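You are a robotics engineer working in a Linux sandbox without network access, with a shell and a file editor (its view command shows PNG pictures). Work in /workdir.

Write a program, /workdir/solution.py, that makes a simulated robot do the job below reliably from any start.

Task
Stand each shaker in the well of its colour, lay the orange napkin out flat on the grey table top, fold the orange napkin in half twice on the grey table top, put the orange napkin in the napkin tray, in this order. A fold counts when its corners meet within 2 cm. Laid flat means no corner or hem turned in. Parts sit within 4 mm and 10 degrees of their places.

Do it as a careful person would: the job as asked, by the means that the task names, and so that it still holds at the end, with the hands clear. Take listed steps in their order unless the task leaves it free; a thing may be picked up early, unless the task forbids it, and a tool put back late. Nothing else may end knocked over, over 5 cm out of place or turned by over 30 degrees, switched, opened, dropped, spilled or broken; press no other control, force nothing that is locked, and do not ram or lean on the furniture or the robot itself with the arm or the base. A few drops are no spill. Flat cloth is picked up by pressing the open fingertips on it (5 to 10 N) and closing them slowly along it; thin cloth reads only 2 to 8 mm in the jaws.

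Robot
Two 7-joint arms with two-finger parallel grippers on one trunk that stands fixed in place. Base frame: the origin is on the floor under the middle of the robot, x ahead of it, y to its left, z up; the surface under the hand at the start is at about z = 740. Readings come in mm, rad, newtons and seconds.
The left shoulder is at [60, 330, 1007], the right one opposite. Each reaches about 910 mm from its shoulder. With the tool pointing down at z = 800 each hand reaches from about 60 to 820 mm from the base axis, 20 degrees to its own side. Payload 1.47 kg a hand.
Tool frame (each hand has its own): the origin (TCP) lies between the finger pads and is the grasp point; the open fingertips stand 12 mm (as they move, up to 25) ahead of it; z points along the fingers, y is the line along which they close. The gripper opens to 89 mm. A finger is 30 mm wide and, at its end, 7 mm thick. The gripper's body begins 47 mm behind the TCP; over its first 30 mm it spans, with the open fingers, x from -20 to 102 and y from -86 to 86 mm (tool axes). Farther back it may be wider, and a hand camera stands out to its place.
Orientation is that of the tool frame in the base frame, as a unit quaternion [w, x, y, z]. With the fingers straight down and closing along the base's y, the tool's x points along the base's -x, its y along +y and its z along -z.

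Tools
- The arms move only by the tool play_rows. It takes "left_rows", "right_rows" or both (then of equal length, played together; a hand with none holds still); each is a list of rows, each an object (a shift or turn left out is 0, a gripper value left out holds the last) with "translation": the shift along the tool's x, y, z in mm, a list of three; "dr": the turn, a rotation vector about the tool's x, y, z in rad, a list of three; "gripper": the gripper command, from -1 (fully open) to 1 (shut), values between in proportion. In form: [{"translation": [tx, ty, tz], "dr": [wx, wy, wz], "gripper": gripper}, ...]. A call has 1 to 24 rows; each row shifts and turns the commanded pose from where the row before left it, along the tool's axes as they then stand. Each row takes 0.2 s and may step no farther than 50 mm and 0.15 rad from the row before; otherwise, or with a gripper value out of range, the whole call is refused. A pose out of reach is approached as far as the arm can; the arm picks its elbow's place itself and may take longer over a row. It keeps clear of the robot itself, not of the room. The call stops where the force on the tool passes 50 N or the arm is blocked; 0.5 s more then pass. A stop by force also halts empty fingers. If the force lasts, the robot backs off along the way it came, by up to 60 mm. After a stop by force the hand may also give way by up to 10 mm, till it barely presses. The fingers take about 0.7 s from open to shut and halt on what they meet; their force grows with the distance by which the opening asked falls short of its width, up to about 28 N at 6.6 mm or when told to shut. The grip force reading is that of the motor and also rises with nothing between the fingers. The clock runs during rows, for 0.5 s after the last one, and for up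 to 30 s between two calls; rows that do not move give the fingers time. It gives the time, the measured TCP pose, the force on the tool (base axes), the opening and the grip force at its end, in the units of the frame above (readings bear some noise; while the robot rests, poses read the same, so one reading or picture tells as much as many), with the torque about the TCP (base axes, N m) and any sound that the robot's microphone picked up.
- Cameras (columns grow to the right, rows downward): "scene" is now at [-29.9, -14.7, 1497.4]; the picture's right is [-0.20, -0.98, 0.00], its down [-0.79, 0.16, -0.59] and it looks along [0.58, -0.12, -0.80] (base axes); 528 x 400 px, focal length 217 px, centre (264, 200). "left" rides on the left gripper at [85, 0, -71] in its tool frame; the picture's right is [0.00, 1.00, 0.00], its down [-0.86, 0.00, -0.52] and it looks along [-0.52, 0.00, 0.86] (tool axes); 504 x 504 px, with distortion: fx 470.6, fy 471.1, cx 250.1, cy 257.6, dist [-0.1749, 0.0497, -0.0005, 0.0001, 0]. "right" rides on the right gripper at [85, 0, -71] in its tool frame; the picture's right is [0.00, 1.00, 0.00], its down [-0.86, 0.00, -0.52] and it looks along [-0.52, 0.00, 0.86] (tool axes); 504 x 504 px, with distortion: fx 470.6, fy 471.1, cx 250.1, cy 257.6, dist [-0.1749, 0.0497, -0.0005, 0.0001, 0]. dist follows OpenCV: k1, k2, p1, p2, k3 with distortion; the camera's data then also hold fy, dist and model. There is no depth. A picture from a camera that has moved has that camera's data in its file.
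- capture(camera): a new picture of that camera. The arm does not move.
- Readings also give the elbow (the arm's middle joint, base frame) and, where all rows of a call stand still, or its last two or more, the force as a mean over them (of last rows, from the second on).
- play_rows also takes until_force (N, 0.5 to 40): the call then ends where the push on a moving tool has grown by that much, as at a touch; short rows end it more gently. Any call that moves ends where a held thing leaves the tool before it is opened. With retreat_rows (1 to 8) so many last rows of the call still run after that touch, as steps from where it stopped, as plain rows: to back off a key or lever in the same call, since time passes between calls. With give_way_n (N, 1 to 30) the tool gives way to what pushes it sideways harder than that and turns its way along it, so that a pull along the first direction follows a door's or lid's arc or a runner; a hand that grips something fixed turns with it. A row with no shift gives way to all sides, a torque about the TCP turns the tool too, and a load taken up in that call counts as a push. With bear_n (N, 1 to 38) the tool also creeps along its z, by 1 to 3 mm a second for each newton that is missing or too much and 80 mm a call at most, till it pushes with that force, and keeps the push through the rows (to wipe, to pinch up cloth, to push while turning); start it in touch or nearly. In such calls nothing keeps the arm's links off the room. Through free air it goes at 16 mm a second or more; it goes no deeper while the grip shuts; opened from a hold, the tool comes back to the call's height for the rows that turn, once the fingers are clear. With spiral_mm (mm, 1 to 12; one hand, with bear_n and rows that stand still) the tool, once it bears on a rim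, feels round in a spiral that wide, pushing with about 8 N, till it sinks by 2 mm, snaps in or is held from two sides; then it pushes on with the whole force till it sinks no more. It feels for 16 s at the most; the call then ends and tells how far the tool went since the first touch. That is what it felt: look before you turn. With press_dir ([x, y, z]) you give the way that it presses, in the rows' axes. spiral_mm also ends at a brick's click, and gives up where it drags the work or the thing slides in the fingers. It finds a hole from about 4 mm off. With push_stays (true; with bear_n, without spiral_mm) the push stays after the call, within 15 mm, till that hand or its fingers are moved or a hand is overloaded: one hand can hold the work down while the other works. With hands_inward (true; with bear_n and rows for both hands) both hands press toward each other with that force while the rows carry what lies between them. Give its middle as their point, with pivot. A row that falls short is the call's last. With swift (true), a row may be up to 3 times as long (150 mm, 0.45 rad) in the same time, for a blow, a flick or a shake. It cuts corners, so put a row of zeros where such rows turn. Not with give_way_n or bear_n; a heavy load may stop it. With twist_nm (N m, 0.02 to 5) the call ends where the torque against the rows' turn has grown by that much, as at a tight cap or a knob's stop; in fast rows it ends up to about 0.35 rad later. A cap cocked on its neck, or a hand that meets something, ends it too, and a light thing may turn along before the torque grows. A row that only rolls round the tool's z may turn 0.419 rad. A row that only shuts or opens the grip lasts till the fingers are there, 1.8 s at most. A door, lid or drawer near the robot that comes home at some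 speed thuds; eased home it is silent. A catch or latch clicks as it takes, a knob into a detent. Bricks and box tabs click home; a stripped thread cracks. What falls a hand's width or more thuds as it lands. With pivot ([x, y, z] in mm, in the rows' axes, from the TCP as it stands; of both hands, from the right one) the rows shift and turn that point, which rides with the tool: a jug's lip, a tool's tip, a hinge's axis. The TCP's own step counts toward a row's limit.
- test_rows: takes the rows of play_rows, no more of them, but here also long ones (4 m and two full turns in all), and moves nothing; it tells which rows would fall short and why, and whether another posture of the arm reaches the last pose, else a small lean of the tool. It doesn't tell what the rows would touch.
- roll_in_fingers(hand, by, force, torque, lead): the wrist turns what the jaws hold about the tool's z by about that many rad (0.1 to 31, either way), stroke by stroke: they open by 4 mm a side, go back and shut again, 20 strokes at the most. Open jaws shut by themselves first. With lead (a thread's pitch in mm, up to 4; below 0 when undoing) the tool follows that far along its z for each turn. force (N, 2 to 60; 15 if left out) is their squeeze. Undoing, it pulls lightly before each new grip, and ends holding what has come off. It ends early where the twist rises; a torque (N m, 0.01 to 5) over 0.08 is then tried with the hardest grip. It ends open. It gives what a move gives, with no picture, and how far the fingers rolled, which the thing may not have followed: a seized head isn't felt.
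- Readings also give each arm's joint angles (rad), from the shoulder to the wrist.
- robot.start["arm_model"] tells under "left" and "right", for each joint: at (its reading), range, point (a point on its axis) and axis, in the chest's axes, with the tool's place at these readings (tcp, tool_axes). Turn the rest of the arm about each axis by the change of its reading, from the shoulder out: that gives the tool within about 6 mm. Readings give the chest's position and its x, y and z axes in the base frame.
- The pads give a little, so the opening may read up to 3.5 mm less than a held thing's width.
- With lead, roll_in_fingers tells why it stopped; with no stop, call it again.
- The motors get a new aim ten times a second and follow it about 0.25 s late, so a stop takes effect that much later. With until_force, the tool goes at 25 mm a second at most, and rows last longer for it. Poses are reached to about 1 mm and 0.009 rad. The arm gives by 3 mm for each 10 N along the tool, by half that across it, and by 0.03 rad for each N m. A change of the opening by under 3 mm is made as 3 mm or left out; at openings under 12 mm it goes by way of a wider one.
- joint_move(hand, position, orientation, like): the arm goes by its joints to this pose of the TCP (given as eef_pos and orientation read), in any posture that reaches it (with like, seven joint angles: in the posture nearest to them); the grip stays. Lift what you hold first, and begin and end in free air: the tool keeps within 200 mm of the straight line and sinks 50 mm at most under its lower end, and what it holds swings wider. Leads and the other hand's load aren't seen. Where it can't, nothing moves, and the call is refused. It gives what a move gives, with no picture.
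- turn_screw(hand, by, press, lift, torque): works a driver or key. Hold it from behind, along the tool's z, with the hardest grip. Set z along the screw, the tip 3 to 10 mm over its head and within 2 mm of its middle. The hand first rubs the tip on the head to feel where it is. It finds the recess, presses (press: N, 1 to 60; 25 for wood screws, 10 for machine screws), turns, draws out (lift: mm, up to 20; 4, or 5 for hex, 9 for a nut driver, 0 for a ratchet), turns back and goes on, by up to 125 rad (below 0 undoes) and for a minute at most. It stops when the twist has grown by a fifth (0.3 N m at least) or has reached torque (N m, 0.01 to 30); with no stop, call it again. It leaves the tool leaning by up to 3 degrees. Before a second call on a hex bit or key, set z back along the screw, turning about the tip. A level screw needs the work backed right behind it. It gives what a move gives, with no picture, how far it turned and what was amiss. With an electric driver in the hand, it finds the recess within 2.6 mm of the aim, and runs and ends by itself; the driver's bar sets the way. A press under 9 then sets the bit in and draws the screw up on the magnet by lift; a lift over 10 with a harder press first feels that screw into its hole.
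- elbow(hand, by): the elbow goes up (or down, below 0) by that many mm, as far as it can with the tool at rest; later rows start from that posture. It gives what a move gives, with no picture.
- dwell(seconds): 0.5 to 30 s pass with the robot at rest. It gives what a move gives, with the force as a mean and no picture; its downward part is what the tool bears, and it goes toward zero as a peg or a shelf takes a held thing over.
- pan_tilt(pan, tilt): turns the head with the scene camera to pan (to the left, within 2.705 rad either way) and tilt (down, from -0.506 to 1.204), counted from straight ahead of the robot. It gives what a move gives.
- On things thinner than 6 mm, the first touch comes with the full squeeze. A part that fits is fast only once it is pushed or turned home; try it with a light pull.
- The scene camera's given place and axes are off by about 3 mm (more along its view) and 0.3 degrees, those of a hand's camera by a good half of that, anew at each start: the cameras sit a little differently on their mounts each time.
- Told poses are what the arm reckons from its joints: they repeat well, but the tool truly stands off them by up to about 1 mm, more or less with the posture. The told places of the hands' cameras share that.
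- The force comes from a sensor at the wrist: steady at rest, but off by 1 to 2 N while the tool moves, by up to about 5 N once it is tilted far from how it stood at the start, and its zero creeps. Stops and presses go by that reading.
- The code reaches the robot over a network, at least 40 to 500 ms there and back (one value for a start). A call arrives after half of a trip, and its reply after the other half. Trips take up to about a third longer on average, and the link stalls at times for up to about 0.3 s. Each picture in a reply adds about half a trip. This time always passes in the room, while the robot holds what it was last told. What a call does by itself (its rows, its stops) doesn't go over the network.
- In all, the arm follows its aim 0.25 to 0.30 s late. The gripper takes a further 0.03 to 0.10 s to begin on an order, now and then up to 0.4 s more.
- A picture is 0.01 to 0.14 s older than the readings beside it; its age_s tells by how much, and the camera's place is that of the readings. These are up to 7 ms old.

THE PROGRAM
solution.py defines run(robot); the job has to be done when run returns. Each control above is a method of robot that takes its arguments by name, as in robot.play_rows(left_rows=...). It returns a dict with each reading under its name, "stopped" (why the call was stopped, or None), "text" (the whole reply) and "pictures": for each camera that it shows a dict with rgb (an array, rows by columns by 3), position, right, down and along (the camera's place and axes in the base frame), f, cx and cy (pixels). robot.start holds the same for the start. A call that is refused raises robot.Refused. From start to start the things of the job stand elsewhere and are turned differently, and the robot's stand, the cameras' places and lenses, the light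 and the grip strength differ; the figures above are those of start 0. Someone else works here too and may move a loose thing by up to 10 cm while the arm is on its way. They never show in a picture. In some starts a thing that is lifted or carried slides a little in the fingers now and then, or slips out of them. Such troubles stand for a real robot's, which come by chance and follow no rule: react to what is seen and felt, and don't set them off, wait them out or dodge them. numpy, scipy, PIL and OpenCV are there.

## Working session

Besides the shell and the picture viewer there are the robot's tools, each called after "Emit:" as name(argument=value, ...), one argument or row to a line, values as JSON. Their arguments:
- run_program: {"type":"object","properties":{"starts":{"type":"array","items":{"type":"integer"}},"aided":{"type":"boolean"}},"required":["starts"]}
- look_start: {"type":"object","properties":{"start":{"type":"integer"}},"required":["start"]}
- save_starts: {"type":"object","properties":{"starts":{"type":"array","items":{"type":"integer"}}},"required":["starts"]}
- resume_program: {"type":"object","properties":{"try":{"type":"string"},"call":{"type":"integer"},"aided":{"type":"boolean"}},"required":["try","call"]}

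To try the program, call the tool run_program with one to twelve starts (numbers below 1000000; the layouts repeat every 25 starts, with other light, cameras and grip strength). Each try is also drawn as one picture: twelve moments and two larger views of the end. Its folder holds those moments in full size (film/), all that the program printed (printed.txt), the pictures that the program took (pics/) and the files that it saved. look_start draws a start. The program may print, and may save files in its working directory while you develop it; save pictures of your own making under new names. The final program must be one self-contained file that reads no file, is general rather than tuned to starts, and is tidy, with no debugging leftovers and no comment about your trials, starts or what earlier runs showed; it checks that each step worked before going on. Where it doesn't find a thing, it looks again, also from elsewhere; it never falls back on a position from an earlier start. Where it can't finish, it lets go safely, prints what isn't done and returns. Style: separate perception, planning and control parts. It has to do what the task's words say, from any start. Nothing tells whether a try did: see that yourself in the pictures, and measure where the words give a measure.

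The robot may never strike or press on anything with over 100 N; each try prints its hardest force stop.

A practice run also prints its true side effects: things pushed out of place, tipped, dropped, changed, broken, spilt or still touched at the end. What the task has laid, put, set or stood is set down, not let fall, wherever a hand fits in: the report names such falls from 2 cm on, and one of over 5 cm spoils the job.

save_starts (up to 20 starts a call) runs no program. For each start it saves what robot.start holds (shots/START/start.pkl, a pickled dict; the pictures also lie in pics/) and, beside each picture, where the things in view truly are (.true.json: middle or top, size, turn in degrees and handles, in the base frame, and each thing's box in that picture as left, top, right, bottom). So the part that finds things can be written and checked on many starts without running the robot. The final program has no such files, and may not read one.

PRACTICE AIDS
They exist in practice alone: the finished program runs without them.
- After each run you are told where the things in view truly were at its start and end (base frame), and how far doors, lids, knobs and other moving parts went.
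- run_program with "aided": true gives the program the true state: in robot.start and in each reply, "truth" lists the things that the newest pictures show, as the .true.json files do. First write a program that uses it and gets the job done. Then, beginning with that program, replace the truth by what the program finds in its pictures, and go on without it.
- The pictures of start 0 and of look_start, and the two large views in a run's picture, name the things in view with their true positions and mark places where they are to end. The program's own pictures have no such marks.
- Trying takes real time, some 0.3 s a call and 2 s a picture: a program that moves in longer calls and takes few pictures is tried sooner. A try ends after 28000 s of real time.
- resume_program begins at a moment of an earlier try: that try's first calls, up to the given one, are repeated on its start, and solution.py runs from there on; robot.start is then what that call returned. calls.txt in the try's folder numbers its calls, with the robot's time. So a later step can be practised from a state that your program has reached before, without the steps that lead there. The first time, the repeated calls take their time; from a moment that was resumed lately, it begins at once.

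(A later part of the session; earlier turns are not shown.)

```bash
cd /workdir; cat src/e_clothplan.py src/f_control.py
```

```text
# ---- napkin ------------------------------------------------------------------------------------------

CORNER_PINCHES = ((3.0, 40.0), (10.0, 48.0), (12.0, 56.0))  # the outer finger's distance from the tip, and the opening
FOLD_INSET = 17.0                   # a pinch on the first fold's line lies this far from the hem
FOLD_GAPS = (44.0, 46.0)
FOLD_GAINS = (10.0, 14.0)           # so much the upper half gains on the lower as a fold is laid down
FOLD_HANG = 122.0                   # the length by which the halves hang under the fingertips
CREASE_PINCH = (5.0, 30.0)          # the outer finger's distance beyond the crease, and the opening
TRAY_STANDOFF = 55.0                # the hand lays the last fold down this far before the tray
TRAY_WAY = ((185, 50), (125, 50), (60, 35), (5, 16), (0, 12))   # (distance before the end, fingertips' height)
SIDES = {"left": 1.0, "right": -1.0}


def laying_way(length, drag):
    """The fingertips' way, as (distance before the end, height), that lays hanging cloth down with its hem trailing.

    The hem meets the table at a shallow angle and is dragged on, so that it cannot tuck under.
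    """
    run = np.array([0.0, 0.33, 0.6, 0.79, 0.93, 1.0]) * length + np.array([0.0, 0.65, 0.85, 0.93, 1.0, 1.0]) * drag
    heights = np.array([1.0, 0.87, 0.65, 0.43, 0.2, 0.0]) * length
    return [(run[-1] + 38.0, length + 15.0), *zip(run[-1] - run, heights)]


@dataclass
class Stroke:
    """Pressed on the cloth, the fingers' middle slides from start to end while their opening changes."""
    start: np.ndarray
    end: np.ndarray
    yaw: float
    gaps: tuple


def pinch_at(point, yaw, gap, outward=(0.0, 0.0)):
    """A pinch about this point; given an outward direction, the inner finger stays and the outer comes to it."""
    return Stroke(point, point - gap / 2 * np.asarray(outward), yaw, (gap, 0.0))


def reaching_pose(hand, xy, height, frame):
    """A fingertip pose, leaned toward the shoulder as far as the arm's reach asks for."""
    for lean in np.arange(0.0, 0.7, 0.04):
        pose = fingertip_pose(xy, height, leaned(frame, SHOULDERS[hand][:2] - xy, lean))
        if reach_margin(hand, *pose) > 18.0:
            break
    return pose


def pinch_cost(world, hand, point, yaw):
    position, frame = fingertip_pose(point, 0.0, tool_frame(yaw))
    if abs(wrap(yaw - outward_yaw(hand, point))) > 2.6:
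        return math.inf
    return pose_cost(world, hand, position, frame, 44.0, ("heap",), 100.0)


def best_pinch(world, point, direction):
    """The hand and the yaw for a pinch here that closes along this direction: (cost, hand, yaw)."""
    yaws = {hand: closing_yaw(direction, outward_yaw(hand, point)) for hand in HANDS}
    return min((pinch_cost(world, hand, point, yaw) - SIDES[hand] * point[1] / 200.0, hand, yaw)
               for hand, yaw in yaws.items())


def room_for(world, centres, yaw, low, high):
    """How far a rectangle (from low to high in its own axes) lies inside the bare table, for each centre."""
    patch = Grid(low, high, (high[1] - low[1]) / 14).xy.reshape(-1, 2)
    offsets = patch @ np.array([heading(yaw), left_of(heading(yaw))])
    return SURVEY_GRID.read(world.bare, np.asarray(centres)[..., None, :] + offsets).min(-1)


def plan_work_area(world):
    """The bare place within easy reach of both hands on which the napkin is spread."""
    centres = Grid((330, -300), (600, 300), 8.0).xy.reshape(-1, 2)
    half = NAPKIN_SIDE / 2
    options = []
    for yaw in np.radians(np.arange(-30, 31, 10)):
        room = room_for(world, centres, yaw, (-half, -half), (half + 45, half))
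        costs = np.linalg.norm(centres - (380, 0), axis=1) / 12 + 20 * abs(yaw) - np.minimum(room, 36.0)
        options.append((costs.min(), room[costs.argmin()], yaw, centres[costs.argmin()]))
    _, room, yaw, centre = min(options, key=lambda option: option[0])
    if room < -15.0:
        raise Trouble("there is no room on the table to spread the napkin")
    return Slab(centre, float(yaw), (NAPKIN_SIDE, NAPKIN_SIDE), TABLE_Z)


def corner_point(corner, size):
    inset, gap = CORNER_PINCHES[size]
    return corner.tip - (inset + gap / 2) * corner.outward


@dataclass
class Spread:
    """How the hands hang the napkin from two corners; the first hand in corners grips first."""
    corners: dict
    yaws: dict              # of each hand as it pinches
    laid_yaws: dict         # and as it lays the cloth down
    lead: float             # +1: the held hem ends as the far one; -1: as the near one


def laid_outward(area, hand, lead):
    """The direction in which a hand's corner points once the napkin lies in the work area."""
    return unit(area.point(lead, SIDES[hand]) - area.centre)


def aside_pose(point, frame, other):
    """The pose in which a hand that has pinched here leaves room for a pinch at the other point."""
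    away, span = unit(point - other), norm(point - other)
    lean = np.interp(span, (150.0, 260.0), (0.55, 0.0))
    return fingertip_pose(point + np.clip(118.0 - span, 0.0, 25.0) * away, 10.0, leaned(frame, away, lean))


def hands_apart(points, yaws):
    """The room between the first hand, shut and moved aside, and the second, open and upright."""
    first, second = points
    poses = ((aside_pose(points[first], tool_frame(yaws[first]), points[second]), 0.0),
             (fingertip_pose(points[second], 0.0, tool_frame(yaws[second])), 44.0))
    clouds = [position + gripper_points(gap) @ frame.T for (position, frame), gap in poses]
    return float(KDTree(clouds[0]).query(clouds[1])[0].min())


def spread_options(world, corners, lead):
    """The ways in which these hands can take these corners, each with its cost."""
    area = world.work_area
    points = {hand: corner_point(corner, 0) for hand, corner in corners.items()}
    points = dict(sorted(points.items(), key=lambda item: -norm(item[1] - SHOULDERS[item[0]][:2])))
    turn = wrap(area.yaw + math.pi / 2 - azimuth(points["left"] - points["right"]))
    if abs(turn) > 1.95:
        return
    twists = {hand: wrap(azimuth(laid_outward(area, hand, lead)) - azimuth(corners[hand].outward) - turn) for hand in HANDS}
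    for flips in product((0.0, math.pi), repeat=2):
        laid = {hand: closing_yaw(laid_outward(area, hand, lead), flip) for hand, flip in zip(HANDS, flips)}
        yaws = {hand: laid[hand] - turn - twists[hand] for hand in HANDS}
        cost = 1.0 * turn ** 2 + 0.6 * lead + 0.5 * sum(twist ** 2 for twist in twists.values())
        for hand in HANDS:
            swings = (wrap(laid[hand] - outward_yaw(hand, area.centre)), wrap(yaws[hand] - outward_yaw(hand, points[hand])))
            cost += 0.15 * pinch_cost(world, hand, points[hand], yaws[hand]) + 0.15 * wrap(laid[hand]) ** 2
            if abs(swings[0]) > 2.6 or abs(swings[0] - turn - twists[hand] - swings[1]) > math.pi:
                cost = math.inf
        if cost < math.inf:
            room = hands_apart(points, yaws)
            if room > 12.0:
                yield cost + 20.0 / room, Spread({hand: corners[hand] for hand in points}, yaws, laid, lead)


def plan_spread(world, napkin):
    """The best two neighbouring corners to hang the napkin from, or None."""
    corners = [corner for corner in napkin.corners if corner.quality > 0.3]
    best_cost, best = 12.0, None
    for first, second in permutations(corners, 2):
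        along = [(corner.along - first.along) % len(napkin.outline) / NAPKIN_SIDE for corner in corners]
        hem = (second.along - first.along) % len(napkin.outline) / NAPKIN_SIDE
        if not 110.0 < norm(second.tip - first.tip) < NAPKIN_SIDE + 12 or hem > 1.25:
            continue
        doubt = 10.0 * max(0.0, hem - 1.05) + sum(3.0 * c.quality ** 4 for c, at in zip(corners, along) if 0 < at < hem)
        doubt += sum(3.0 * (1 - c.quality) + max(0.0, 45.0 - c.bared) / 12.0 for c in (first, second))
        if napkin.area > 0.7 * NAPKIN_SIDE ** 2:
            doubt += napkin.waviness(first, second) / 3.0 + max(0.0, 0.98 - hem) * 20.0
        for lead, taken in ((-1.0, {"left": first, "right": second}), (1.0, {"left": second, "right": first})):
            for cost, spread in spread_options(world, taken, lead):
                if cost + doubt < best_cost:
                    best_cost, best = cost + doubt, spread
    return best


@dataclass
class Fold:
    """The hands pinch the line of a fold, lift it and lay it down ahead of the two trailing halves."""
    pinches: dict
    lead: np.ndarray        # the side of the line on which the lower half lies, before it is lifted
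    end: np.ndarray         # where the line's middle is laid down
    turn: float             # by which it turns on the way
    lean: float             # of the tools along their way, at its end


def plan_first_fold(world, quad):
    """Both hands take the ends of the line across the flat napkin, and lay it down away from the robot."""
    area = world.work_area
    quad = quad.facing(-heading(area.yaw))
    a, b, c, d = quad.corners
    ends = {"left": ((a + d) / 2, unit(d - a)), "right": ((b + c) / 2, unit(c - b))}
    across = unit(ends["left"][0] - ends["right"][0])
    pinches = {hand: pinch_at(end - SIDES[hand] * FOLD_INSET * across - FOLD_GAINS[0] / 2 * hem,
                              azimuth(SIDES[hand] * across), FOLD_GAPS[0]) for hand, (end, hem) in ends.items()}
    if any(pinch_cost(world, hand, pinch.start, pinch.yaw) == math.inf for hand, pinch in pinches.items()):
        raise Trouble("the napkin lies where both hands cannot fold it")
    lead = -left_of(across)
    return Fold(pinches, lead, area.point(55.0), wrap(area.yaw - azimuth(lead)), 0.6)


def tray_entries(world):
    """The directions from which the folded napkin can be slid into the tray, the best one first."""
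    def cost(yaw):
        crease = world.tray.centre - (TRAY_SIZE[0] / 2 + TRAY_STANDOFF) * heading(yaw)
        room = room_for(world, crease, yaw, (-NAPKIN_SIDE / 2, -NAPKIN_SIDE / 4), (0.0, NAPKIN_SIDE / 4))
        return 10 * abs(yaw) - min(float(room), 25.0)

    return sorted((wrap(world.tray.yaw + k * math.pi / 2) for k in range(4)), key=cost)


def plan_second_fold(world, quad):
    """One hand takes the middle of the folded strip, and lays it down with the new crease toward the tray."""
    entry = tray_entries(world)[0]
    end = world.tray.centre - (TRAY_SIZE[0] / 2 + TRAY_STANDOFF) * heading(entry)
    along = unit(quad.sides[np.argmax(quad.lengths)] - quad.sides[np.argmax(quad.lengths) - 2])
    options = []
    for lead, hand, flip in product((along, -along), HANDS, (0.0, math.pi)):
        point = quad.centre - FOLD_GAINS[1] / 2 * lead
        yaw = closing_yaw(lead, outward_yaw(hand, point) + flip)
        turn = wrap(entry - azimuth(lead))
        swing = wrap(yaw - outward_yaw(hand, point)) + turn + outward_yaw(hand, point) - outward_yaw(hand, end)
        reach = reach_margin(hand, *fingertip_pose(end, 0.0, leaned(tool_frame(yaw + turn), heading(entry), 0.45)))
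        cost = pinch_cost(world, hand, point, yaw) + 0.5 * swing ** 2 + 0.2 * turn ** 2 - SIDES[hand] * end[1] / 200.0
        if cost < math.inf and abs(swing) < 2.6 and reach > 10.0:
            options.append((cost, Fold({hand: pinch_at(point, yaw, FOLD_GAPS[1])}, lead, end, turn, 0.45)))
    if not options:
        raise Trouble("no hand can make the second fold")
    return min(options, key=lambda option: option[0])[1]


# ======================================================================================================
# Control
# ======================================================================================================

EASY_POSTURE = [0.0, 0.0, 0.0, 1.8, 0.0, 1.3, 0.0]      # elbow up, wrist in the middle of its range
REST = {"left": camera_pose((400, 400, 1230)), "right": camera_pose((400, -400, 1230))}
TRAVEL_Z = TABLE_Z + 130.0                              # above this the fingers pass over everything


@dataclass
class Step:
    """A waypoint of one hand; what is None stays as it is. It takes at least so many rows."""
    position: np.ndarray = None
    frame: np.ndarray = None
    gap: float = None
    rows: int = 1


class Arms:
    """The robot's hands and cameras, moved in terms of base-frame poses."""

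    def __init__(self, robot):
        self.robot = robot
        self.readings = dict(robot.start)
        self.tints = {}

    def _take(self, reply):
        self.readings.update(reply)
        return reply

    def pose(self, hand):
        w, x, y, z = self.readings[hand + "_orientation"]
        return np.array(self.readings[hand + "_eef_pos"], float), Rotation.from_quat([x, y, z, w]).as_matrix()

    def position(self, hand):
        return self.pose(hand)[0]

    def gap(self, hand):
        return self.readings[hand + "_finger_gap"]

    def force(self, hand):
        return np.array(self.readings[hand + "_contact_force"], float)

    def look(self, camera):
        """A new picture, with the camera's colour cast taken out."""
        data = self._take(self.robot.capture(camera=camera))["pictures"][camera]
        picture = Picture(data, self.pose(camera), self.gap(camera)) if camera in HANDS else Picture(data)
        if camera not in self.tints:
            self.tints[camera] = picture.table_tint().astype(np.float32)
        picture.rgb /= self.tints[camera]
        return picture

    def _rows(self, ways, pace):
        """Rows for each hand's list of steps; the hands reach their n-th steps together."""
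        poses = {hand: self.pose(hand) for hand in ways}
        rows = {hand: [] for hand in ways}
        for steps in zip_longest(*ways.values(), fillvalue=Step()):
            legs, count = {}, 1
            for hand, step in zip(ways, steps):
                position, frame = poses[hand]
                shift = np.zeros(3) if step.position is None else step.position - position
                turn = np.zeros(3) if step.frame is None else turn_vector(frame.T @ step.frame)
                legs[hand] = (frame, shift, turn, step.gap)
                poses[hand] = (position + shift, frame @ turn_matrix(turn))
                count = max(count, step.rows, math.ceil(norm(shift) / pace), math.ceil(norm(turn) / 0.14))
            for hand, (frame, shift, turn, gap) in legs.items():
                for k in range(count):
                    row = {"translation": ((frame @ turn_matrix(turn * k / count)).T @ shift / count).tolist(),
                           "dr": (turn / count).tolist()}
                    if gap is not None:
                        row["gripper"] = float(np.clip(1 - 2 * gap / FULL_GAP, -1, 1))
                    rows[hand].append(row)
        return rows

    def move(self, ways, pace=48.0, **options):
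        """Play {hand: [Step, ...]} at up to pace mm a row. Returns why it was stopped, or None."""
        rows = self._rows(ways, pace)
        for first in range(0, len(next(iter(rows.values()))), 24):
            batch = {hand + "_rows": rows[hand][first:first + 24] for hand in rows}
            stopped = self._take(self.robot.play_rows(**batch, **options))["stopped"]
            if stopped:
                return stopped
        return None

    def is_at(self, hand, position, frame, within=5.0):
        now, axes = self.pose(hand)
        return norm(now - position) < within and norm(turn_vector(axes.T @ frame)) < 0.06

    def swing(self, hand, position, frame):
        """Go by the joints into an easy posture; for free air only."""
        x, y, z, w = Rotation.from_matrix(frame).as_quat()
        try:
            self._take(self.robot.joint_move(hand=hand, position=[float(v) for v in position],
                                             orientation=[float(v) for v in (w, x, y, z)], like=EASY_POSTURE))
        except self.robot.Refused as refusal:
            raise Trouble(f"the {hand} arm cannot get there: {refusal}") from refusal

    def travel(self, goals, gap=None):
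        """Take empty hands to {hand: (position, frame)}, passing over the things on the table."""
        ways = {}
        for hand, (position, frame) in goals.items():
            now = self.position(hand)
            ways[hand] = [Step(at_height(now, max(now[2], TRAVEL_Z))),
                          Step(at_height(position, max(position[2], TRAVEL_Z)), frame, gap), Step(position)]
        self.move(ways)
        for hand, (position, frame) in goals.items():
            if not self.is_at(hand, position, frame):
                now = self.position(hand)
                self.move({hand: [Step(at_height(now, max(now[2], TRAVEL_Z + 60)))]})
                self.swing(hand, at_height(position, max(position[2], TRAVEL_Z + 60)), frame)
                self.move({hand: [Step(position, frame, gap)]})
                if not self.is_at(hand, position, frame):
                    raise Trouble(f"the {hand} hand fell short of {np.round(position)}")

    def rest(self, *hands):
        away = {hand: REST[hand] for hand in hands or HANDS if not self.is_at(hand, *REST[hand])}
        if away:
            self.travel(away, FULL_GAP)

    def settle(self, hand, position, frame):
        """Come to rest at a pose, as exactly as the arm allows."""
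        for _ in range(3):
            self.move({hand: [Step(position, frame), Step(rows=2)]}, pace=25.0)
            if norm(self.position(hand) - position) < 0.35:
                break

    def feel_down(self, hand, z, force):
        """Go down to this height, or till the hand meets something. Returns whether it did."""
        return bool(self.move({hand: [Step(at_height(self.position(hand), z))]}, pace=4.0, until_force=force))

    def set_gap(self, gap, *hands):
        self.move({hand: [Step(gap=gap)] for hand in hands})

    def down_in_tool(self, hand):
        return (self.pose(hand)[1].T @ -UP).tolist()

    def fingertips(self, hand):
        position, frame = self.pose(hand)
        return position + tip_length(self.gap(hand)) * frame[:, 2]

    def yaw(self, hand):
        return azimuth(self.pose(hand)[1][:, 0])

    def make_way(self, hand, xy):
        """Rest this hand well to its side of a place where the other is going to work."""
        position, frame = REST[hand]
        goal = np.array([position[0], SIDES[hand] * max(abs(position[1]), SIDES[hand] * xy[1] + 280.0), position[2]])
        if not self.is_at(hand, goal, frame):
            self.travel({hand: (goal, frame)}, FULL_GAP)

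    def hover(self, strokes):
        """Bring the fingers over their strokes, where their cameras see the cloth below."""
        self.travel({hand: (at_height(stroke.start, TRAVEL_Z), tool_frame(stroke.yaw)) for hand, stroke in strokes.items()},
                    max(stroke.gaps[0] for stroke in strokes.values()))

    def touch_down(self, strokes, floor=0.0):
        """Lower the fingertips onto the cloth where their strokes start."""
        poses = {hand: fingertip_pose(stroke.start, floor + 11.0, tool_frame(stroke.yaw)) for hand, stroke in strokes.items()}
        self.move({hand: [Step(position + 16 * UP, frame, strokes[hand].gaps[0]), Step(position, rows=2)]
                   for hand, (position, frame) in poses.items()})
        for hand, pose in poses.items():
            if not self.is_at(hand, *pose):
                raise Trouble(f"the {hand} hand does not get down to the cloth")
            self.feel_down(hand, TABLE_Z + 10.0, 3.0)

    def rub(self, strokes, force):
        """Run the strokes slowly, with the fingertips pressed down by this force."""
        count = math.ceil(max(max(abs(s.gaps[1] - s.gaps[0]), norm(s.end - s.start)) for s in strokes.values()) / 6.5)
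        ways = {}
        for hand, stroke in strokes.items():
            # A row that only works the grip would last till the fingers stand still, hence the slight rise.
            shift = at_height(stroke.end - stroke.start, 0.02 * count)
            ways[hand] = [Step(rows=4), *(Step(self.position(hand) + share * shift, gap=np.interp(share, (0, 1), stroke.gaps))
                                          for share in np.linspace(0, 1, count + 1)[1:]), Step(rows=4)]
        self.move(ways, bear_n=force)

    def holds_cloth(self, hand, least=0.3):
        return least < self.gap(hand) < 16.0

    def carry_cloth(self, waypoints, pace):
        """Take the cloth through a list of {hand: (position, frame)}; the hands must arrive with it."""
        stopped = self.move({hand: [Step(*waypoint[hand]) for waypoint in waypoints] for hand in waypoints[0]}, pace)
        for hand, pose in waypoints[-1].items():
            if not self.holds_cloth(hand):
                raise Trouble(f"the napkin has slipped from the {hand} hand")
        for hand, pose in waypoints[-1].items():
            if not self.is_at(hand, *pose, within=14.0):
                raise Trouble(f"the {hand} hand has fallen short with the napkin: {stopped}")

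    def lift(self, height, *hands):
        self.move({hand: [Step(self.position(hand) + height * UP)] for hand in hands}, pace=15.0)
```

```bash
cd /workdir; cat src/g_shakers.py src/h_cloth.py; cat exp/dbg.py exp/r1.py
```

```text
# ======================================================================================================
# The job's steps
# ======================================================================================================

SURVEYS = (
    ({"left": (410, 110, 1270), "right": (410, -310, 1270)}, {"left": (720, 110, 1270), "right": (700, -320, 1270)}),
    ({"left": (540, 300, 1290), "right": (540, -60, 1290)}, {"left": (700, 0, 1290), "right": (660, -400, 1290)}),
)


def survey(arms, world, attempt=0):
    """Look over the whole table and renew what is known; later attempts add other viewpoints."""
    arms.rest()
    slanted, above = [arms.look("scene")], []
    for stations in SURVEYS[:attempt + 1]:
        for station in stations:
            arms.travel({hand: camera_pose(place) for hand, place in station.items()}, FULL_GAP)
            above += [arms.look(hand) for hand in station]
    world.table = world.table or find_table(above)
    world.stand = find_stand(above)
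    world.tray = find_tray(above, world.table) or world.tray
    if world.stand is None:
        raise Trouble("the stand is not in view")
    world.standing = name_shakers(above + slanted, standing_caps(above, world), COLOURS)
    world.napkin = find_napkin(above)
    world.bare = bare_table(above, world.table, [slab for slab in (world.stand, world.tray) if slab])
    return above


def standing_caps(pictures, world):
    """The caps of all upright shakers in these pictures, each from the view most nearly above it."""
    found = []
    for picture in pictures:
        for _, xy, _ in find_caps(picture, Grid.around(picture.place, 290, 0.8), TABLE_Z + SHAKER_HEIGHT, 0.65):
            cap = at_height(xy, TABLE_Z + SHAKER_HEIGHT)
            if world.stand.distance(cap) < 0:
                cap = picture.slide(cap, WELL_FLOOR + SHAKER_HEIGHT)
            if world.table.margin(cap) > 0:
                found.append((norm(cap[:2] - picture.place[:2]), cap))
    caps = []
    for _, cap in sorted(found, key=lambda entry: entry[0]):
        if all(norm(cap[:2] - other[:2]) > 25 for other in caps):
            caps.append(cap)
    return caps


def grasp_shaker(arms, world, colour, hand, frame):
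    """Take a standing shaker. Returns the camera's error in height."""
    cap = world.standing[colour]
    arms.rest(*(other for other in HANDS if other != hand))
    arms.travel({hand: (cap + (LOOK_RISE - GRASP_DEPTH) * UP, frame)}, PICK_GAP)
    caps = find_caps(arms.look(hand), Grid.around(cap, 24, 0.5), cap[2])
    if not caps:
        raise Trouble(f"the {colour} shaker is not where it stood")
    grasp = at_height(caps[0][1], cap[2] - GRASP_DEPTH)
    arms.move({hand: [Step(grasp + 42 * UP, frame)]})
    if arms.feel_down(hand, grasp[2], 4.0):
        raise Trouble(f"the fingers met something on their way round the {colour} shaker")
    arms.move({hand: [Step(gap=2 * SHAKER_RADIUS + 4), Step(gap=0.0), Step()]})
    seen = measure_cap(arms.look(hand), at_height(arms.position(hand), cap[2]), 10)
    if seen is None or not holds_shaker(arms, hand):
        raise Trouble(f"the {colour} shaker is not in the fingers")
    return seen[2] - cap[2]


def seat_shaker(arms, world, colour, hand, height_error):
    """From the place before its well, look at the well and at the held shaker and put the one in the other."""
    picture = arms.look(hand)
    picture.place[2] -= height_error
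    position, frame = arms.pose(hand)
    cap = measure_cap(picture, position + GRASP_DEPTH * UP, 12)
    if cap is None or not holds_shaker(arms, hand):
        raise Trouble(f"the {colour} shaker has left the fingers")
    well = measure_ring(picture, well_of(world.stand, colour), colour)
    if well is None:
        raise Trouble(f"the {colour} well is not where it was")
    foot_to_tcp = position - cap + SHAKER_HEIGHT * UP
    arms.move({hand: [Step(at_height(well + foot_to_tcp[:2], position[2]))]}, pace=25.0)
    arms.settle(hand, at_height(well, STAND_TOP + 5) + foot_to_tcp, frame)
    floor = WELL_FLOOR + foot_to_tcp[2]
    arms.feel_down(hand, floor - 6, 4.0)
    if arms.position(hand)[2] > floor + 8:
        arms.move({hand: [Step(rows=4)]}, bear_n=8.0, spiral_mm=4.0, press_dir=arms.down_in_tool(hand))
    if arms.position(hand)[2] > floor + 8:
        raise Trouble(f"the {colour} shaker does not enter its well")
    arms.set_gap(RELEASE_GAP, hand)
    arms.move({hand: [Step(arms.position(hand) + 40 * UP)]}, pace=14.0)
    world.standing[colour] = at_height(well, WELL_FLOOR + SHAKER_HEIGHT)


def holds_shaker(arms, hand):
    return abs(arms.gap(hand) - 2 * SHAKER_RADIUS) < 5.0


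def set_down(arms, hand, z):
    """Lower the held shaker till it stands, at about this height of the TCP, and leave it."""
    arms.move({hand: [Step(at_height(arms.position(hand), min(arms.position(hand)[2], z + 22.0)))]}, pace=25.0)
    arms.feel_down(hand, z - 8.0, 4.0)
    arms.set_gap(RELEASE_GAP, hand)
    arms.lift(45.0, hand)


def bring_home(arms, world, colour, plan):
    """Carry a standing shaker to its well; if it cannot be seated, it is put back."""
    hand = plan.hand
    height_error = grasp_shaker(arms, world, colour, hand, tool_frame(plan.pick_yaw, plan.tilt))
    start = arms.position(hand)
    way = [Step(foot + (SHAKER_HEIGHT - GRASP_DEPTH) * UP, tool_frame(yaw, plan.tilt)) for foot, yaw in
           plan_carry(world, colour, start, well_of(world.stand, colour), (plan.pick_yaw, plan.place_yaw), plan.tilt)]
    try:
        arms.move({hand: way + [Step()]}, pace=30.0)
        seat_shaker(arms, world, colour, hand, height_error)
    except Trouble:
        if holds_shaker(arms, hand):
            level = at_height(arms.position(hand), way[-1].position[2])
            arms.move({hand: [Step(level)] + way[::-1]}, pace=30.0)
            set_down(arms, hand, start[2])
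        raise


def seat_standing_shakers(arms, world):
    """Seat every shaker that stands within reach, those of the far wells first."""
    while True:
        todo = [c for c in world.standing if not world.is_home(c) and well_in_reach(world.stand, c)]
        todo.sort(key=lambda c: -min(norm(well_of(world.stand, c) - shoulder[:2]) for shoulder in SHOULDERS.values()))
        plans = ((colour, plan_transfer(world, colour, seated_cap(world.stand, colour))) for colour in todo)
        colour, plan = next(((colour, plan) for colour, plan in plans if plan), (None, None))
        if plan is None:
            return
        bring_home(arms, world, colour, plan)


def stand_shakers(arms, world):
    for attempt in range(4):
        try:
            survey(arms, world, attempt // 2)
            if all(map(world.is_home, COLOURS)):
                return
            seat_standing_shakers(arms, world)
        except Trouble as trouble:
            print(f"Trying again: {trouble}")
            low = [hand for hand in HANDS if arms.position(hand)[2] < TRAVEL_Z]
            if low:
                arms.set_gap(PICK_GAP, *low)
                arms.lift(50.0, *low)
    print("not all shakers are home")


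# ---- napkin ------------------------------------------------------------------------------------------

def other_hand(hand):
    return HANDS[1 - HANDS.index(hand)]


def view_napkin(arms, world, height=500.0, yaw=0.0):
    """A top view of the whole napkin; where it isn't in view, it is looked for again."""
    for attempt in range(4):
        hand = "left" if world.napkin[1] > 0 else "right"
        goals = {other_hand(hand): REST[other_hand(hand)],
                 hand: camera_pose(at_height(world.napkin - 0.1 * height * heading(yaw), TABLE_Z + height), yaw)}
        arms.travel(goals, FULL_GAP)
        try:
            napkin = Napkin(arms.look(hand), Grid.around(world.napkin, 290, 1.0))
        except Trouble:
            survey(arms, world, attempt)
            continue
        world.napkin = napkin.outline.min(0) / 2 + napkin.outline.max(0) / 2
        if not napkin.cut_off:
            return napkin
        height = min(height + 60.0, 560.0)
    raise Trouble("the napkin is not wholly in view")


def measure_napkin(arms, world):
    """A top view of the napkin, and its quad free of the camera's error."""
    yaws = (-0.9, 0.9)
    centre, views = world.napkin, []
    for yaw in yaws:
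        world.napkin = centre
        views.append(view_napkin(arms, world, yaw=yaw))
    if norm(views[0].centre - views[1].centre) > 9.0:
        raise Trouble("the napkin has been moved")
    return views[1], without_camera_error([view.quad for view in views], yaws)


def is_flat(napkin):
    return (napkin.quad.lengths.min() > 0.96 * NAPKIN_SIDE and napkin.corner_gaps().max() < 6.0
            and napkin.raggedness() < 8.0)


def take_corner(arms, napkin, hand, corner, yaw):
    """Pinch a corner after a close look at it. Returns the pinch's size from CORNER_PINCHES."""
    lies_open = napkin.area > 0.7 * NAPKIN_SIDE ** 2
    for size in range(int(lies_open), len(CORNER_PINCHES)):
        gap = CORNER_PINCHES[size][1]
        arms.hover({hand: pinch_at(corner_point(corner, size), yaw, gap)})
        close = Napkin(arms.look(hand), Grid.around(corner.tip, 90, 0.7))
        seen = [c for c in close.corners if norm(c.tip - corner.tip) < 35 and c.outward @ corner.outward > 0.75]
        corner = max(seen, key=lambda c: c.quality - norm(c.tip - corner.tip) / 100, default=corner)
        if np.linalg.norm(close.outline - corner.tip, axis=1).min() > 10.0:
            raise Trouble("the napkin's corner is not where it lay")
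        pinch = pinch_at(corner_point(corner, size), closing_yaw(corner.outward, yaw), gap, corner.outward * lies_open)
        arms.touch_down({hand: pinch})
        arms.rub({hand: pinch}, 8.0)
        if arms.holds_cloth(hand, 1.3):
            return CORNER_PINCHES[size]
        arms.rub({hand: Stroke(pinch.end, pinch.start, pinch.yaw, (0.0, gap))}, 4.0)
    raise Trouble(f"the {hand} hand gets no hold on the napkin's corner")


def hem_poses(middle, yaw, span, height, yaws):
    """Both hands' poses at the ends of a held hem that lies square to this yaw."""
    return {hand: reaching_pose(hand, middle + SIDES[hand] * span / 2 * left_of(heading(yaw)), height, tool_frame(yaws[hand]))
            for hand in HANDS}


def pull_taut(arms, middle, yaw, span, yaws):
    """Part the hands by steps till the hem between them is taut. Returns the span at which it is just straight."""
    def tension():
        arms.move({hand: [Step(*pose), Step(rows=3)] for hand, pose in hem_poses(middle, yaw, span, 330.0, yaws).items()})
        return (arms.force("right") - arms.force("left"))[:2] @ left_of(heading(yaw)) / 2

    slack = tension()
    while span < NAPKIN_SIDE - 10 and all(map(arms.holds_cloth, HANDS)):
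        span += 8.0
        pull = tension() - slack
        if pull > 1.2:
            return span - 2.0 - 1.5 * pull
    return span


def hang_and_lay(arms, world, napkin, plan):
    """Take two corners, let the napkin hang from them and draw it down onto the work area."""
    area = world.work_area
    first, second = plan.corners
    arms.make_way(second, plan.corners[first].tip)
    grips = [take_corner(arms, napkin, first, plan.corners[first], plan.yaws[first])]
    point, upright = arms.fingertips(first)[:2], arms.pose(first)[1]
    arms.carry_cloth([{first: fingertip_pose(point, 6.0, upright)},
                      {first: aside_pose(point, upright, corner_point(plan.corners[second], 0))}], 25.0)
    grips.append(take_corner(arms, napkin, second, plan.corners[second], plan.yaws[second]))
    tips = {hand: arms.fingertips(hand)[:2] for hand in HANDS}
    away, aside = unit(tips[first] - tips[second]), arms.pose(first)[1]

    span = NAPKIN_SIDE - np.sum(grips) / math.sqrt(2) - 4.0
    apart = np.clip(span - norm(tips[first] - tips[second]), 0.0, 40.0)
    start, start_yaw = (tips[first] + tips[second]) / 2, azimuth(tips["left"] - tips["right"]) - math.pi / 2
    hang = area.point(-plan.lead * 40.0)
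    way = [{first: fingertip_pose(tips[first] + 0.75 * apart * away, 40.0, aside),
            second: fingertip_pose(tips[second] - 0.25 * apart * away, 40.0, arms.pose(second)[1])}]
    for share, height in ((0.33, 170.0), (0.66, 280.0), (1.0, 330.0)):
        yaws = {hand: plan.yaws[hand] + share * (plan.laid_yaws[hand] - plan.yaws[hand]) for hand in HANDS}
        way.append(hem_poses(start + share * (hang - start), start_yaw + share * wrap(area.yaw - start_yaw), span, height, yaws))
    arms.carry_cloth(way, 30.0)
    span = pull_taut(arms, hang, area.yaw, span, plan.laid_yaws)

    length = 0.5 * span + 115.0
    way = [hem_poses(area.point(plan.lead * (length - 122.0 - before)), area.yaw, span, max(height, 4.0), plan.laid_yaws)
           for before, height in laying_way(length, 65.0)]
    arms.carry_cloth(way[:1], 25.0)
    arms.carry_cloth(way[1:], 20.0)
    for hand in HANDS:
        arms.feel_down(hand, TABLE_Z + 15.0, 3.0)
    gap = max(gap for _, gap in grips) + 8.0
    arms.rub({hand: Stroke(np.zeros(2), (gap / 2 + 2.0) * laid_outward(area, hand, plan.lead), plan.laid_yaws[hand], (0.0, gap))
              for hand in HANDS}, 6.0)
    arms.lift(30.0, *HANDS)
    world.napkin = area.centre


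def smooth_corner(arms, world, quad, k):
    """Hold the cloth down with one finger and stroke a blunt corner outward with the other."""
    outward = quad.diagonal(k)
    start = quad.corners[k] - 32.0 * outward
    cost, hand, yaw = best_pinch(world, start, outward)
    if cost == math.inf:
        raise Trouble("a corner of the napkin is out of reach")
    stroke = {hand: Stroke(start, start + 14.0 * outward, yaw, (16.0, 42.0))}
    arms.make_way(other_hand(hand), start)
    arms.hover(stroke)
    arms.touch_down(stroke)
    arms.rub(stroke, 6.0)
    arms.lift(25.0, hand)


def trail_out(arms, world, hand):
    """Lay the napkin that hangs from one hand across the work area, so that it trails behind the hand."""
    area = world.work_area
    ahead = unit(area.point(-0.6, SIDES[hand]) - area.centre)
    frame = tool_frame(closing_yaw(ahead, arms.yaw(hand)))
    way = [reaching_pose(hand, area.centre + (160.0 - before) * ahead, max(height, 5.0), frame)
           for before, height in laying_way(330.0, 20.0)]
    arms.move({hand: [Step(*reaching_pose(hand, arms.fingertips(hand)[:2], 330.0, arms.pose(hand)[1]))]}, pace=30.0)
    arms.move({hand: [Step(*pose) for pose in way]}, pace=24.0)
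    world.napkin = area.centre


def draw_out(arms, world, napkin, attempt):
    raise Trouble("no plan")


def let_go(arms, world):
    """Lay down whatever the hands still hold, and open them."""
    empty = [hand for hand in HANDS if not arms.holds_cloth(hand)]
    holding = [hand for hand in HANDS if hand not in empty]
    if empty:
        arms.set_gap(48.0, *empty)
        arms.lift(40.0, *empty)
    if len(holding) == 1 and arms.fingertips(holding[0])[2] > TABLE_Z + 35.0:
        arms.make_way(empty[0], world.work_area.point(0.0, SIDES[empty[0]] * 150.0))
        trail_out(arms, world, holding[0])
    if holding:
        arms.move({hand: [Step(arms.position(hand) - max(arms.fingertips(hand)[2] - TABLE_Z - 10.0, 0.0) * UP)] for hand in holding}, pace=20.0)
        arms.set_gap(48.0, *holding)
        arms.lift(40.0, *holding)


def spread_napkin(arms, world):
    smoothed = 0
    for attempt in range(5):
        try:
            napkin = view_napkin(arms, world)
            if is_flat(napkin):
                return
            gaps = napkin.corner_gaps()
            if napkin.quad.lengths.min() > 0.94 * NAPKIN_SIDE and 6.0 <= gaps.max() < 22.0 and smoothed < 2:
                smoothed += 1
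                for k in np.flatnonzero(gaps > 5.0):
                    smooth_corner(arms, world, napkin.quad, k)
            elif plan := plan_spread(world, napkin):
                smoothed = 0
                hang_and_lay(arms, world, napkin, plan)
            else:
                draw_out(arms, world, napkin, attempt)
        except Trouble as trouble:
            print(f"Trying again: {trouble}")
            let_go(arms, world)
    raise Trouble("the napkin does not come to lie flat")


def make_fold(arms, world, napkin, fold):
    hands = list(fold.pinches)
    middle = np.mean([pinch.start for pinch in fold.pinches.values()], axis=0)
    if len(hands) == 1:
        arms.make_way(other_hand(hands[0]), middle)
    arms.hover(fold.pinches)
    if not napkin.is_unmoved(arms.look(hands[0])):
        raise Trouble("the napkin has been moved")
    arms.touch_down(fold.pinches)
    arms.rub(fold.pinches, 8.0)
    if not all(map(arms.holds_cloth, hands)):
        arms.rub({hand: Stroke(p.start, p.start, p.yaw, p.gaps[::-1]) for hand, p in fold.pinches.items()}, 4.0)
        raise Trouble("the fingers get no hold on the line of the fold")

    ahead = heading(azimuth(fold.lead) + fold.turn)

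    def poses(point, height, turn, lean=0.0):
        spin = turn_matrix(turn * UP)[:2, :2]
        return {hand: reaching_pose(hand, point + spin @ (pinch.start - middle), height, leaned(tool_frame(pinch.yaw + turn), ahead, lean))
                for hand, pinch in fold.pinches.items()}

    way = [poses(fold.end - before * ahead, max(height, 8.0), fold.turn, fold.lean * np.interp(height, (0, 25, 55), (1, 0.67, 0)))
           for before, height in laying_way(FOLD_HANG, 50.0)]
    arms.carry_cloth([poses(middle, FOLD_HANG + 15.0, 0.0), way[0]], 20.0)
    arms.carry_cloth(way[1:], 16.0)
    leaving = [poses(fold.end + beyond * ahead, height, fold.turn, fold.lean) for beyond, height in ((28.0, 22.0), (36.0, 60.0))]
    arms.move({hand: [Step(gap=18.0), Step(rows=2), *(Step(*waypoint[hand]) for waypoint in leaving)] for hand in hands}, pace=10.0)
    world.napkin = fold.end - 50.0 * ahead


def put_in_tray(arms, world, napkin):
    """Pinch the crease that faces the tray and slide the folded napkin over the rim."""
    entry = tray_entries(world)[0]
    ahead = heading(entry)
    quad = napkin.quad.facing(ahead)
    outward = -left_of(unit(quad.sides[0]))
    beyond, gap = CREASE_PINCH
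    start = quad.corners[:2].mean(0) + (beyond - gap / 2) * outward
    cost, hand, yaw = best_pinch(world, start, outward)
    pinch = {hand: pinch_at(start, yaw, gap, outward)}
    arms.make_way(other_hand(hand), start)
    arms.hover(pinch)
    if not napkin.is_unmoved(arms.look(hand)):
        raise Trouble("the napkin has been moved")
    arms.touch_down(pinch)
    arms.rub(pinch, 8.0)
    frame = tool_frame(closing_yaw(ahead, yaw))
    end = world.tray.centre + 55.0 * ahead
    way = [{hand: fingertip_pose(pinch[hand].end, 10.0, tool_frame(yaw))}]
    way += [{hand: reaching_pose(hand, end - before * ahead, height, frame)} for before, height in TRAY_WAY]
    arms.carry_cloth(way, 16.0)
    arms.move({hand: [Step(gap=20.0), Step(gap=36.0), Step(rows=2)]})
    arms.lift(60.0, hand)
    world.napkin = world.tray.centre


def do_napkin(arms, world):
    world.work_area = plan_work_area(world)
    spread_napkin(arms, world)
    napkin, quad = measure_napkin(arms, world)
    make_fold(arms, world, napkin, plan_first_fold(world, quad))
    napkin, quad = measure_napkin(arms, world)
    make_fold(arms, world, napkin, plan_second_fold(world, quad))
    put_in_tray(arms, world, view_napkin(arms, world, 380.0))
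    view_napkin(arms, world, 380.0)


import functools, inspect, traceback
_ARMS = [None]
def print(*a):
    with open('log.txt', 'a') as f:
        f.write(('%6.1f ' % _ARMS[0].readings['t'] if _ARMS[0] else '') + ' '.join(str(x) for x in a) + '\n')
def dsave(name, im):
    im = np.asarray(im)
    if im.dtype != np.uint8:
        im = (np.clip(im, 0, 1) * 255).astype(np.uint8)
    if im.ndim == 3:
        im = im[..., ::-1]
    cv2.imwrite(name, im[::-1, ::-1])
np.set_printoptions(suppress=True, precision=1, linewidth=250, legacy='1.25')
def tr(arms, label=''):
    for t in arms.readings.get('truth') or []:
        if t['name'] == 'orange napkin':
            c = np.array(t['own_corners'])
            D = lambda i, j: int(round(norm(c[i] - c[j])))
            print('   TRUTH', label, c.astype(int).tolist(), t.get('lies_open'), t.get('top_z'), 'sides', [D(k, (k + 1) % 4) for k in range(4)], 'diag', D(0, 2), D(1, 3))
            return c
def st(arms, label):
    print(label, arms.readings.get('stopped'), *[(h[0], arms.position(h), arms.gap(h), arms.force(h)) for h in HANDS])
def draw(n, name, s=1.0):
    im=(np.clip(n.colours,0,1)*255).astype(np.uint8)[::-1,::-1,::-1].copy()
    def px(p):
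        c=(np.array(p[:2])-n.grid.low)/n.grid.step
        return int(round((n.grid.shape[1]-1-c[1])*s)),int(round((n.grid.shape[0]-1-c[0])*s))
    for p in n.outline[::4]: cv2.circle(im,px(p),0,(255,255,0),-1)
    for p in n.quad.corners: cv2.circle(im,px(p),2,(255,0,0),-1)
    for c in n.corners:
        cv2.line(im,px(c.tip+4*c.outward),px(c.tip+15*c.outward),(0,255,0) if c.quality>.4 else (0,0,255),1)
        cv2.putText(im,'%d'%(c.quality*100),px(c.tip+22*c.outward+[0,8]),0,0.4,(0,0,0),1)
    r0, c0 = np.array(px(n.outline.max(0) + 45))[::-1].clip(0); r1, c1 = np.array(px(n.outline.min(0) - 45))[::-1]
    im = im[r0:r1, c0:c1].copy()
    cv2.putText(im, name[:-4], (2, 12), 0, 0.45, (255, 0, 0), 1)
    cv2.imwrite(name, im)
_init0 = Arms.__init__
def _init(self, robot):
    _init0(self, robot); _ARMS[0] = self; self.calls = 0
Arms.__init__ = _init
_take0 = Arms._take
def _take(self, reply):
    self.calls += 1
    s = reply.get('stopped')
    r = _take0(self, reply)
    if s and 'changed by as much' not in s: print('   STOPPED', s[:200])
    if 'short' in reply.get('text', ''): print('   SHORT', [l[:260] for l in reply['text'].split('\n') if 'short' in l])
    return r
Arms._take = _take
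_n0 = Napkin.__init__
def _n(self, *a, **k):
    _n0(self, *a, **k)
    name = 'n%04d%s.png' % (_ARMS[0].readings['t'], 'c' if self.grid.step < 1 else '')
    draw(self, name)
    print('  ', name, 'area %.3f' % (self.area / NAPKIN_SIDE ** 2), 'cut' if self.cut_off else '', 'len', self.quad.lengths, 'gaps', self.corner_gaps(), 'rag %.1f' % self.raggedness(), 'mid', self.quad.centre,
          [(c.tip.round().astype(int).tolist(), round(c.quality, 2)) for c in self.corners if c.quality > .25])
    if self.grid.step >= 1: tr(_ARMS[0])
Napkin.__init__ = _n
def _trace(name, result=False):
    f = globals().get(name)
    if f is None: return
    @functools.wraps(f)
    def g(*a, **k):
        if not result: print('>', name, 'call', _ARMS[0].calls, [x for x in a if isinstance(x, (str, int, float))])
        r = f(*a, **k)
        if result: print('=', name, str(r).replace('\n', '')[:420])
        return r
    globals()[name] = g
for _f in 'survey stand_shakers bring_home spread_napkin hang_and_lay take_corner smooth_corner draw_out let_go make_fold put_in_tray'.split(): _trace(_f)
for _f in 'plan_work_area plan_spread pull_taut without_camera_error plan_first_fold plan_second_fold'.split(): _trace(_f, True)
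_rub0 = Arms.rub
def _rub(self, strokes, force):
    _rub0(self, strokes, force)
    print('   rub', *[(h[0], s.gaps, self.position(h), self.gap(h), self.force(h)) for h, s in strokes.items()])
Arms.rub = _rub
_cc0 = Arms.carry_cloth
def _cc(self, waypoints, pace):
    try: _cc0(self, waypoints, pace)
    finally: print('   carry', *[(h[0], self.position(h) - p[0], self.gap(h)) for h, p in waypoints[-1].items()])
Arms.carry_cloth = _cc
SPY = True
_cc1 = Arms.carry_cloth
def _cc2(self, waypoints, pace):
    _cc1(self, waypoints, pace)
    if SPY and len(waypoints[0]) == 1 and inspect.stack()[1].function in ('make_fold', 'put_in_tray'):
        self.look(list(waypoints[0])[0]); tr(self, 'carried')
Arms.carry_cloth = _cc2
_rub1 = Arms.rub
def _rub2(self, strokes, force):
    _rub1(self, strokes, force)
    if SPY and inspect.stack()[1].function in ('make_fold', 'put_in_tray'):
        self.look(list(strokes)[0]); tr(self, 'rubbed')
Arms.rub = _rub2
def run(robot):
    arms, world = Arms(robot), World()
    import os
    print(os.getcwd(), os.listdir('.'))
    try:
        if arms.readings['t'] < 1:
            for hand in HANDS:
                arms.swing(hand, *REST[hand])
            stand_shakers(arms, world)
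        else:
            survey(arms, world)
        do_napkin(arms, world)
    except Exception as t:
        print('TROUBLE', traceback.format_exc()[-500:])
        arms.look('scene')
        return
    arms.rest()
    print('done')
```

```bash
cd /workdir; cat lg.sh; ./lg.sh 025_start6 | cut -c1-260 | head -120
```

```text
#!/bin/bash
# compact log view: lg.sh run [from-pattern]
sed -n "/${2:-plan_work_area}/,\$p" /workdir/runs/$1/log.txt | sed 's/array//g; s/, */,/g; s/  */ /g; s/(\[ */[/g; s/\])/]/g' | grep -v -E '= plan_(spread|first|second)|without_camera|c\.png|> take_corner' | awk '{k=$2 $3 $4 $5} !(/TRUTH/ && k==last){print} /TRUTH/{last=k}' | sed -E 's/ mid \[.*//' | cut -c1-220
 241.8 = plan_work_area Slab(centre=[386.,-100.],yaw=0.0,size=(273.0,273.0),top=740.0)
 241.8 > spread_napkin call 140 []
 248.6 n0248.png area 0.414 len [248.5 165.5 170.7 144.9] gaps [21.3 28.2 20.3 8.1] rag 41.6
 248.6 TRUTH [[322,-294,741],[294,-443,743],[432,-479,741],[455,-282,741]] 0.43 792.0 sides [152,143,198,134] diag 215 228
 248.6 > hang_and_lay call 142 []
 262.5 rub ('l',(40.0,0.0),[320.1,-321.8,766.8],1.5,[-0.1,0.8,7.5])
 264.1 carry ('l',[-0.6,1.1,-5.6],1.5)
 273.8 rub ('r',(40.0,0.0),[295.2,-411.3,766.7],1.9,[0.4,0.1,5.4])
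 278.0 carry ('l',[0.5,1. ,-0. ],1.5) ('r',[0.4,-1.1,-1.7],1.9)
 282.3 = pull_taut 217.01381681795692
 284.7 carry ('l',[-0.3,0.3,0.4],1.5) ('r',[0.4,-2.1,0.7],1.9)
 290.9 carry ('l',[0.5,1.6,0.1],1.5) ('r',[-0.2,1.5,-0.2],1.9)
 297.1 rub ('l',(0.0,48.0),[268.3,28.4,764.5],48.5,[1.1,0.3,6.1]) ('r',(0.0,48.0),[272.3,-222.9,764.1],49.2,[0.6,1. ,9.5])
 302.9 n0302.png area 0.983 len [269.9 270.1 268. 275.9] gaps [24.1 2.9 1.1 10.8] rag 16.9
 302.9 TRUTH [[256,29,755],[278,-204,741],[518,-243,741],[525,28,745]] 0.98 755.0 sides [234,243,271,269] diag 378 339
 302.9 > hang_and_lay call 167 []
 316.7 rub ('l',(48.0,0.0),[481.8,-12.3,765.6],1.9,[1.9,1. ,7.4])
 317.9 carry ('l',[-2.8,0.4,-5.1],1.9)
 327.8 rub ('r',(48.0,0.0),[482.9,-198.6,765.6],1.5,[1.1,-1.8,7.6])
 331.3 carry ('l',[0.4,0.7,0.2],1.9) ('r',[0.4,-0.9,-2.9],1.5)
 335.5 = pull_taut 192.9506133823605
 337.9 carry ('l',[1.7,2.3,0.3],1.9) ('r',[1.3,-1.9,-0.3],1.5)
 343.2 carry ('l',[-0.5,2. ,-0.1],1.9) ('r',[-0.8,-1.2,-1. ],1.5)
 349.6 rub ('l',(0.0,56.0),[496.7,18.8,762.5],55.9,[-1.2,0. ,6.6]) ('r',(0.0,56.0),[496. ,-218.3,762.3],57.0,[-0.7,0.5,5.7])
 354.6 n0354.png area 0.971 len [266.7 272.6 260.5 275.2] gaps [9.5 5.9 1.3 7. ] rag 7.6
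 354.6 TRUTH [[271,60,754],[249,-194,741],[513,-223,741],[528,47,743]] 0.96 754.0 sides [255,266,270,258] diag 373 369
 354.6 > smooth_corner call 191 []
 364.2 rub ('r',(16.0,42.0),[259.3,-189.2,765.2],42.2,[1. ,0.1,5.9])
 365.3 > smooth_corner call 196 []
 374.7 rub ('r',(16.0,42.0),[499.3,-212.9,765.1],42.5,[-1. ,-0.4,6. ])
 375.7 > smooth_corner call 201 []
 384.5 rub ('r',(16.0,42.0),[282.8,59. ,764.9],41.4,[0.7,-1.2,6.2])
 388.1 n0388.png area 0.990 len [270.1 268.5 269.6 274.3] gaps [2.6 2.2 2.1 1.4] rag 4.1
 388.1 TRUTH [[256,79,746],[237,-195,741],[509,-217,741],[525,53,743]] 0.98 746.0 sides [275,273,270,270] diag 389 380
 390.8 n0390.png area 0.991 len [270.3 268.7 269.6 274.4] gaps [2.9 1.9 2.2 1.1] rag 3.9
 394.7 n0394.png area 0.989 len [270.2 268.7 269.2 274.2] gaps [2.7 2.1 1.9 1.2] rag 4.6
 394.7 > make_fold call 212 []
 414.6 rub ('l',(44.0,0.0),[388.8,48. ,766.7],1.9,[0.8,-0.8,8.5]) ('r',(44.0,0.0),[367. ,-186.7,766.2],4.4,[0.9,-0.2,6.9])
 414.6 TRUTH rubbed [[274,78,747],[252,-196,741],[488,-220,741],[507,53,743]] 0.86 757.0 sides [275,237,274,234] diag 367 356
 418.4 carry ('l',[-1.2,-0.4,-3.9],1.9) ('r',[-0.6,-1.3,-2.8],1.9)
 423.1 carry ('l',[-0. ,0.6,-0.3],1.9) ('r',[0.4,0.7,0.6],1.9)
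 430.3 n0430.png area 0.499 len [132.1 273.9 137. 273.4] gaps [2. 2.7 2.3 0.5] rag 3.4
 430.3 TRUTH [[320,37,749],[322,-237,742],[321,-237,741],[326,35,741]] 0.51 749.0 sides [274,1,272,10] diag 274 272
 434.2 n0434.png area 0.499 len [132.3 273.5 136.6 274.1] gaps [2.2 2.5 2.5 0.5] rag 3.5
 434.2 > make_fold call 226 []
 450.2 rub ('r',(46.0,0.0),[385.6,-106.3,766.3],5.5,[-0.4,0.7,7.7])
 450.2 TRUTH rubbed [[321,18,750],[325,-225,742],[323,-225,741],[326,17,741]] 0.44 763.0 sides [243,2,242,10] diag 243 242
 457.2 carry ('r',[-1.3,0.2,-2.8],5.2)
 457.2 TRUTH carried [[259,-308,755],[216,-312,751],[217,-310,745],[238,-314,745]] 0.09 888.0 sides [43,6,21,24] diag 43 23
 462.0 carry ('r',[0.6,0.4,-0.1],5.2)
 462.0 TRUTH carried [[324,-298,741],[315,-304,742],[313,-302,741],[314,-309,741]] 0.25 761.0 sides [11,3,7,15] diag 12 5
 468.8 n0468.png area 0.264 len [141.3 140. 140.8 135.8] gaps [3.3 1.3 3.7 1.6] rag 2.5
 468.8 TRUTH [[324,-298,741],[316,-304,742],[313,-302,741],[314,-309,741]] 0.26 756.0 sides [10,4,7,15] diag 12 5
 468.8 > put_in_tray call 239 []
 478.9 rub ('r',(30.0,0.0),[433.9,-366.8,767.3],5.2,[1.3,-0.9,7.5])
 478.9 TRUTH rubbed [[324,-298,741],[316,-304,742],[313,-303,741],[314,-309,741]] 0.24 766.0 sides [10,3,6,15] diag 12 5
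 483.5 carry ('r',[-2.9,-0.8,-3.6],5.2)
 483.5 TRUTH carried [[526,-300,746],[521,-306,748],[519,-303,746],[519,-309,746]] 0.25 768.0 sides [8,4,6,11] diag 8 4
 490.4 n0490.png area 0.280 len [144.4 145.6 145. 138.9] gaps [2.9 1. 5.1 0.8] rag 3.3
 490.4 TRUTH [[526,-300,746],[521,-306,748],[519,-303,746],[519,-309,746]] 0.27 761.0 sides [8,4,6,11] diag 8 4
 492.5 done
```

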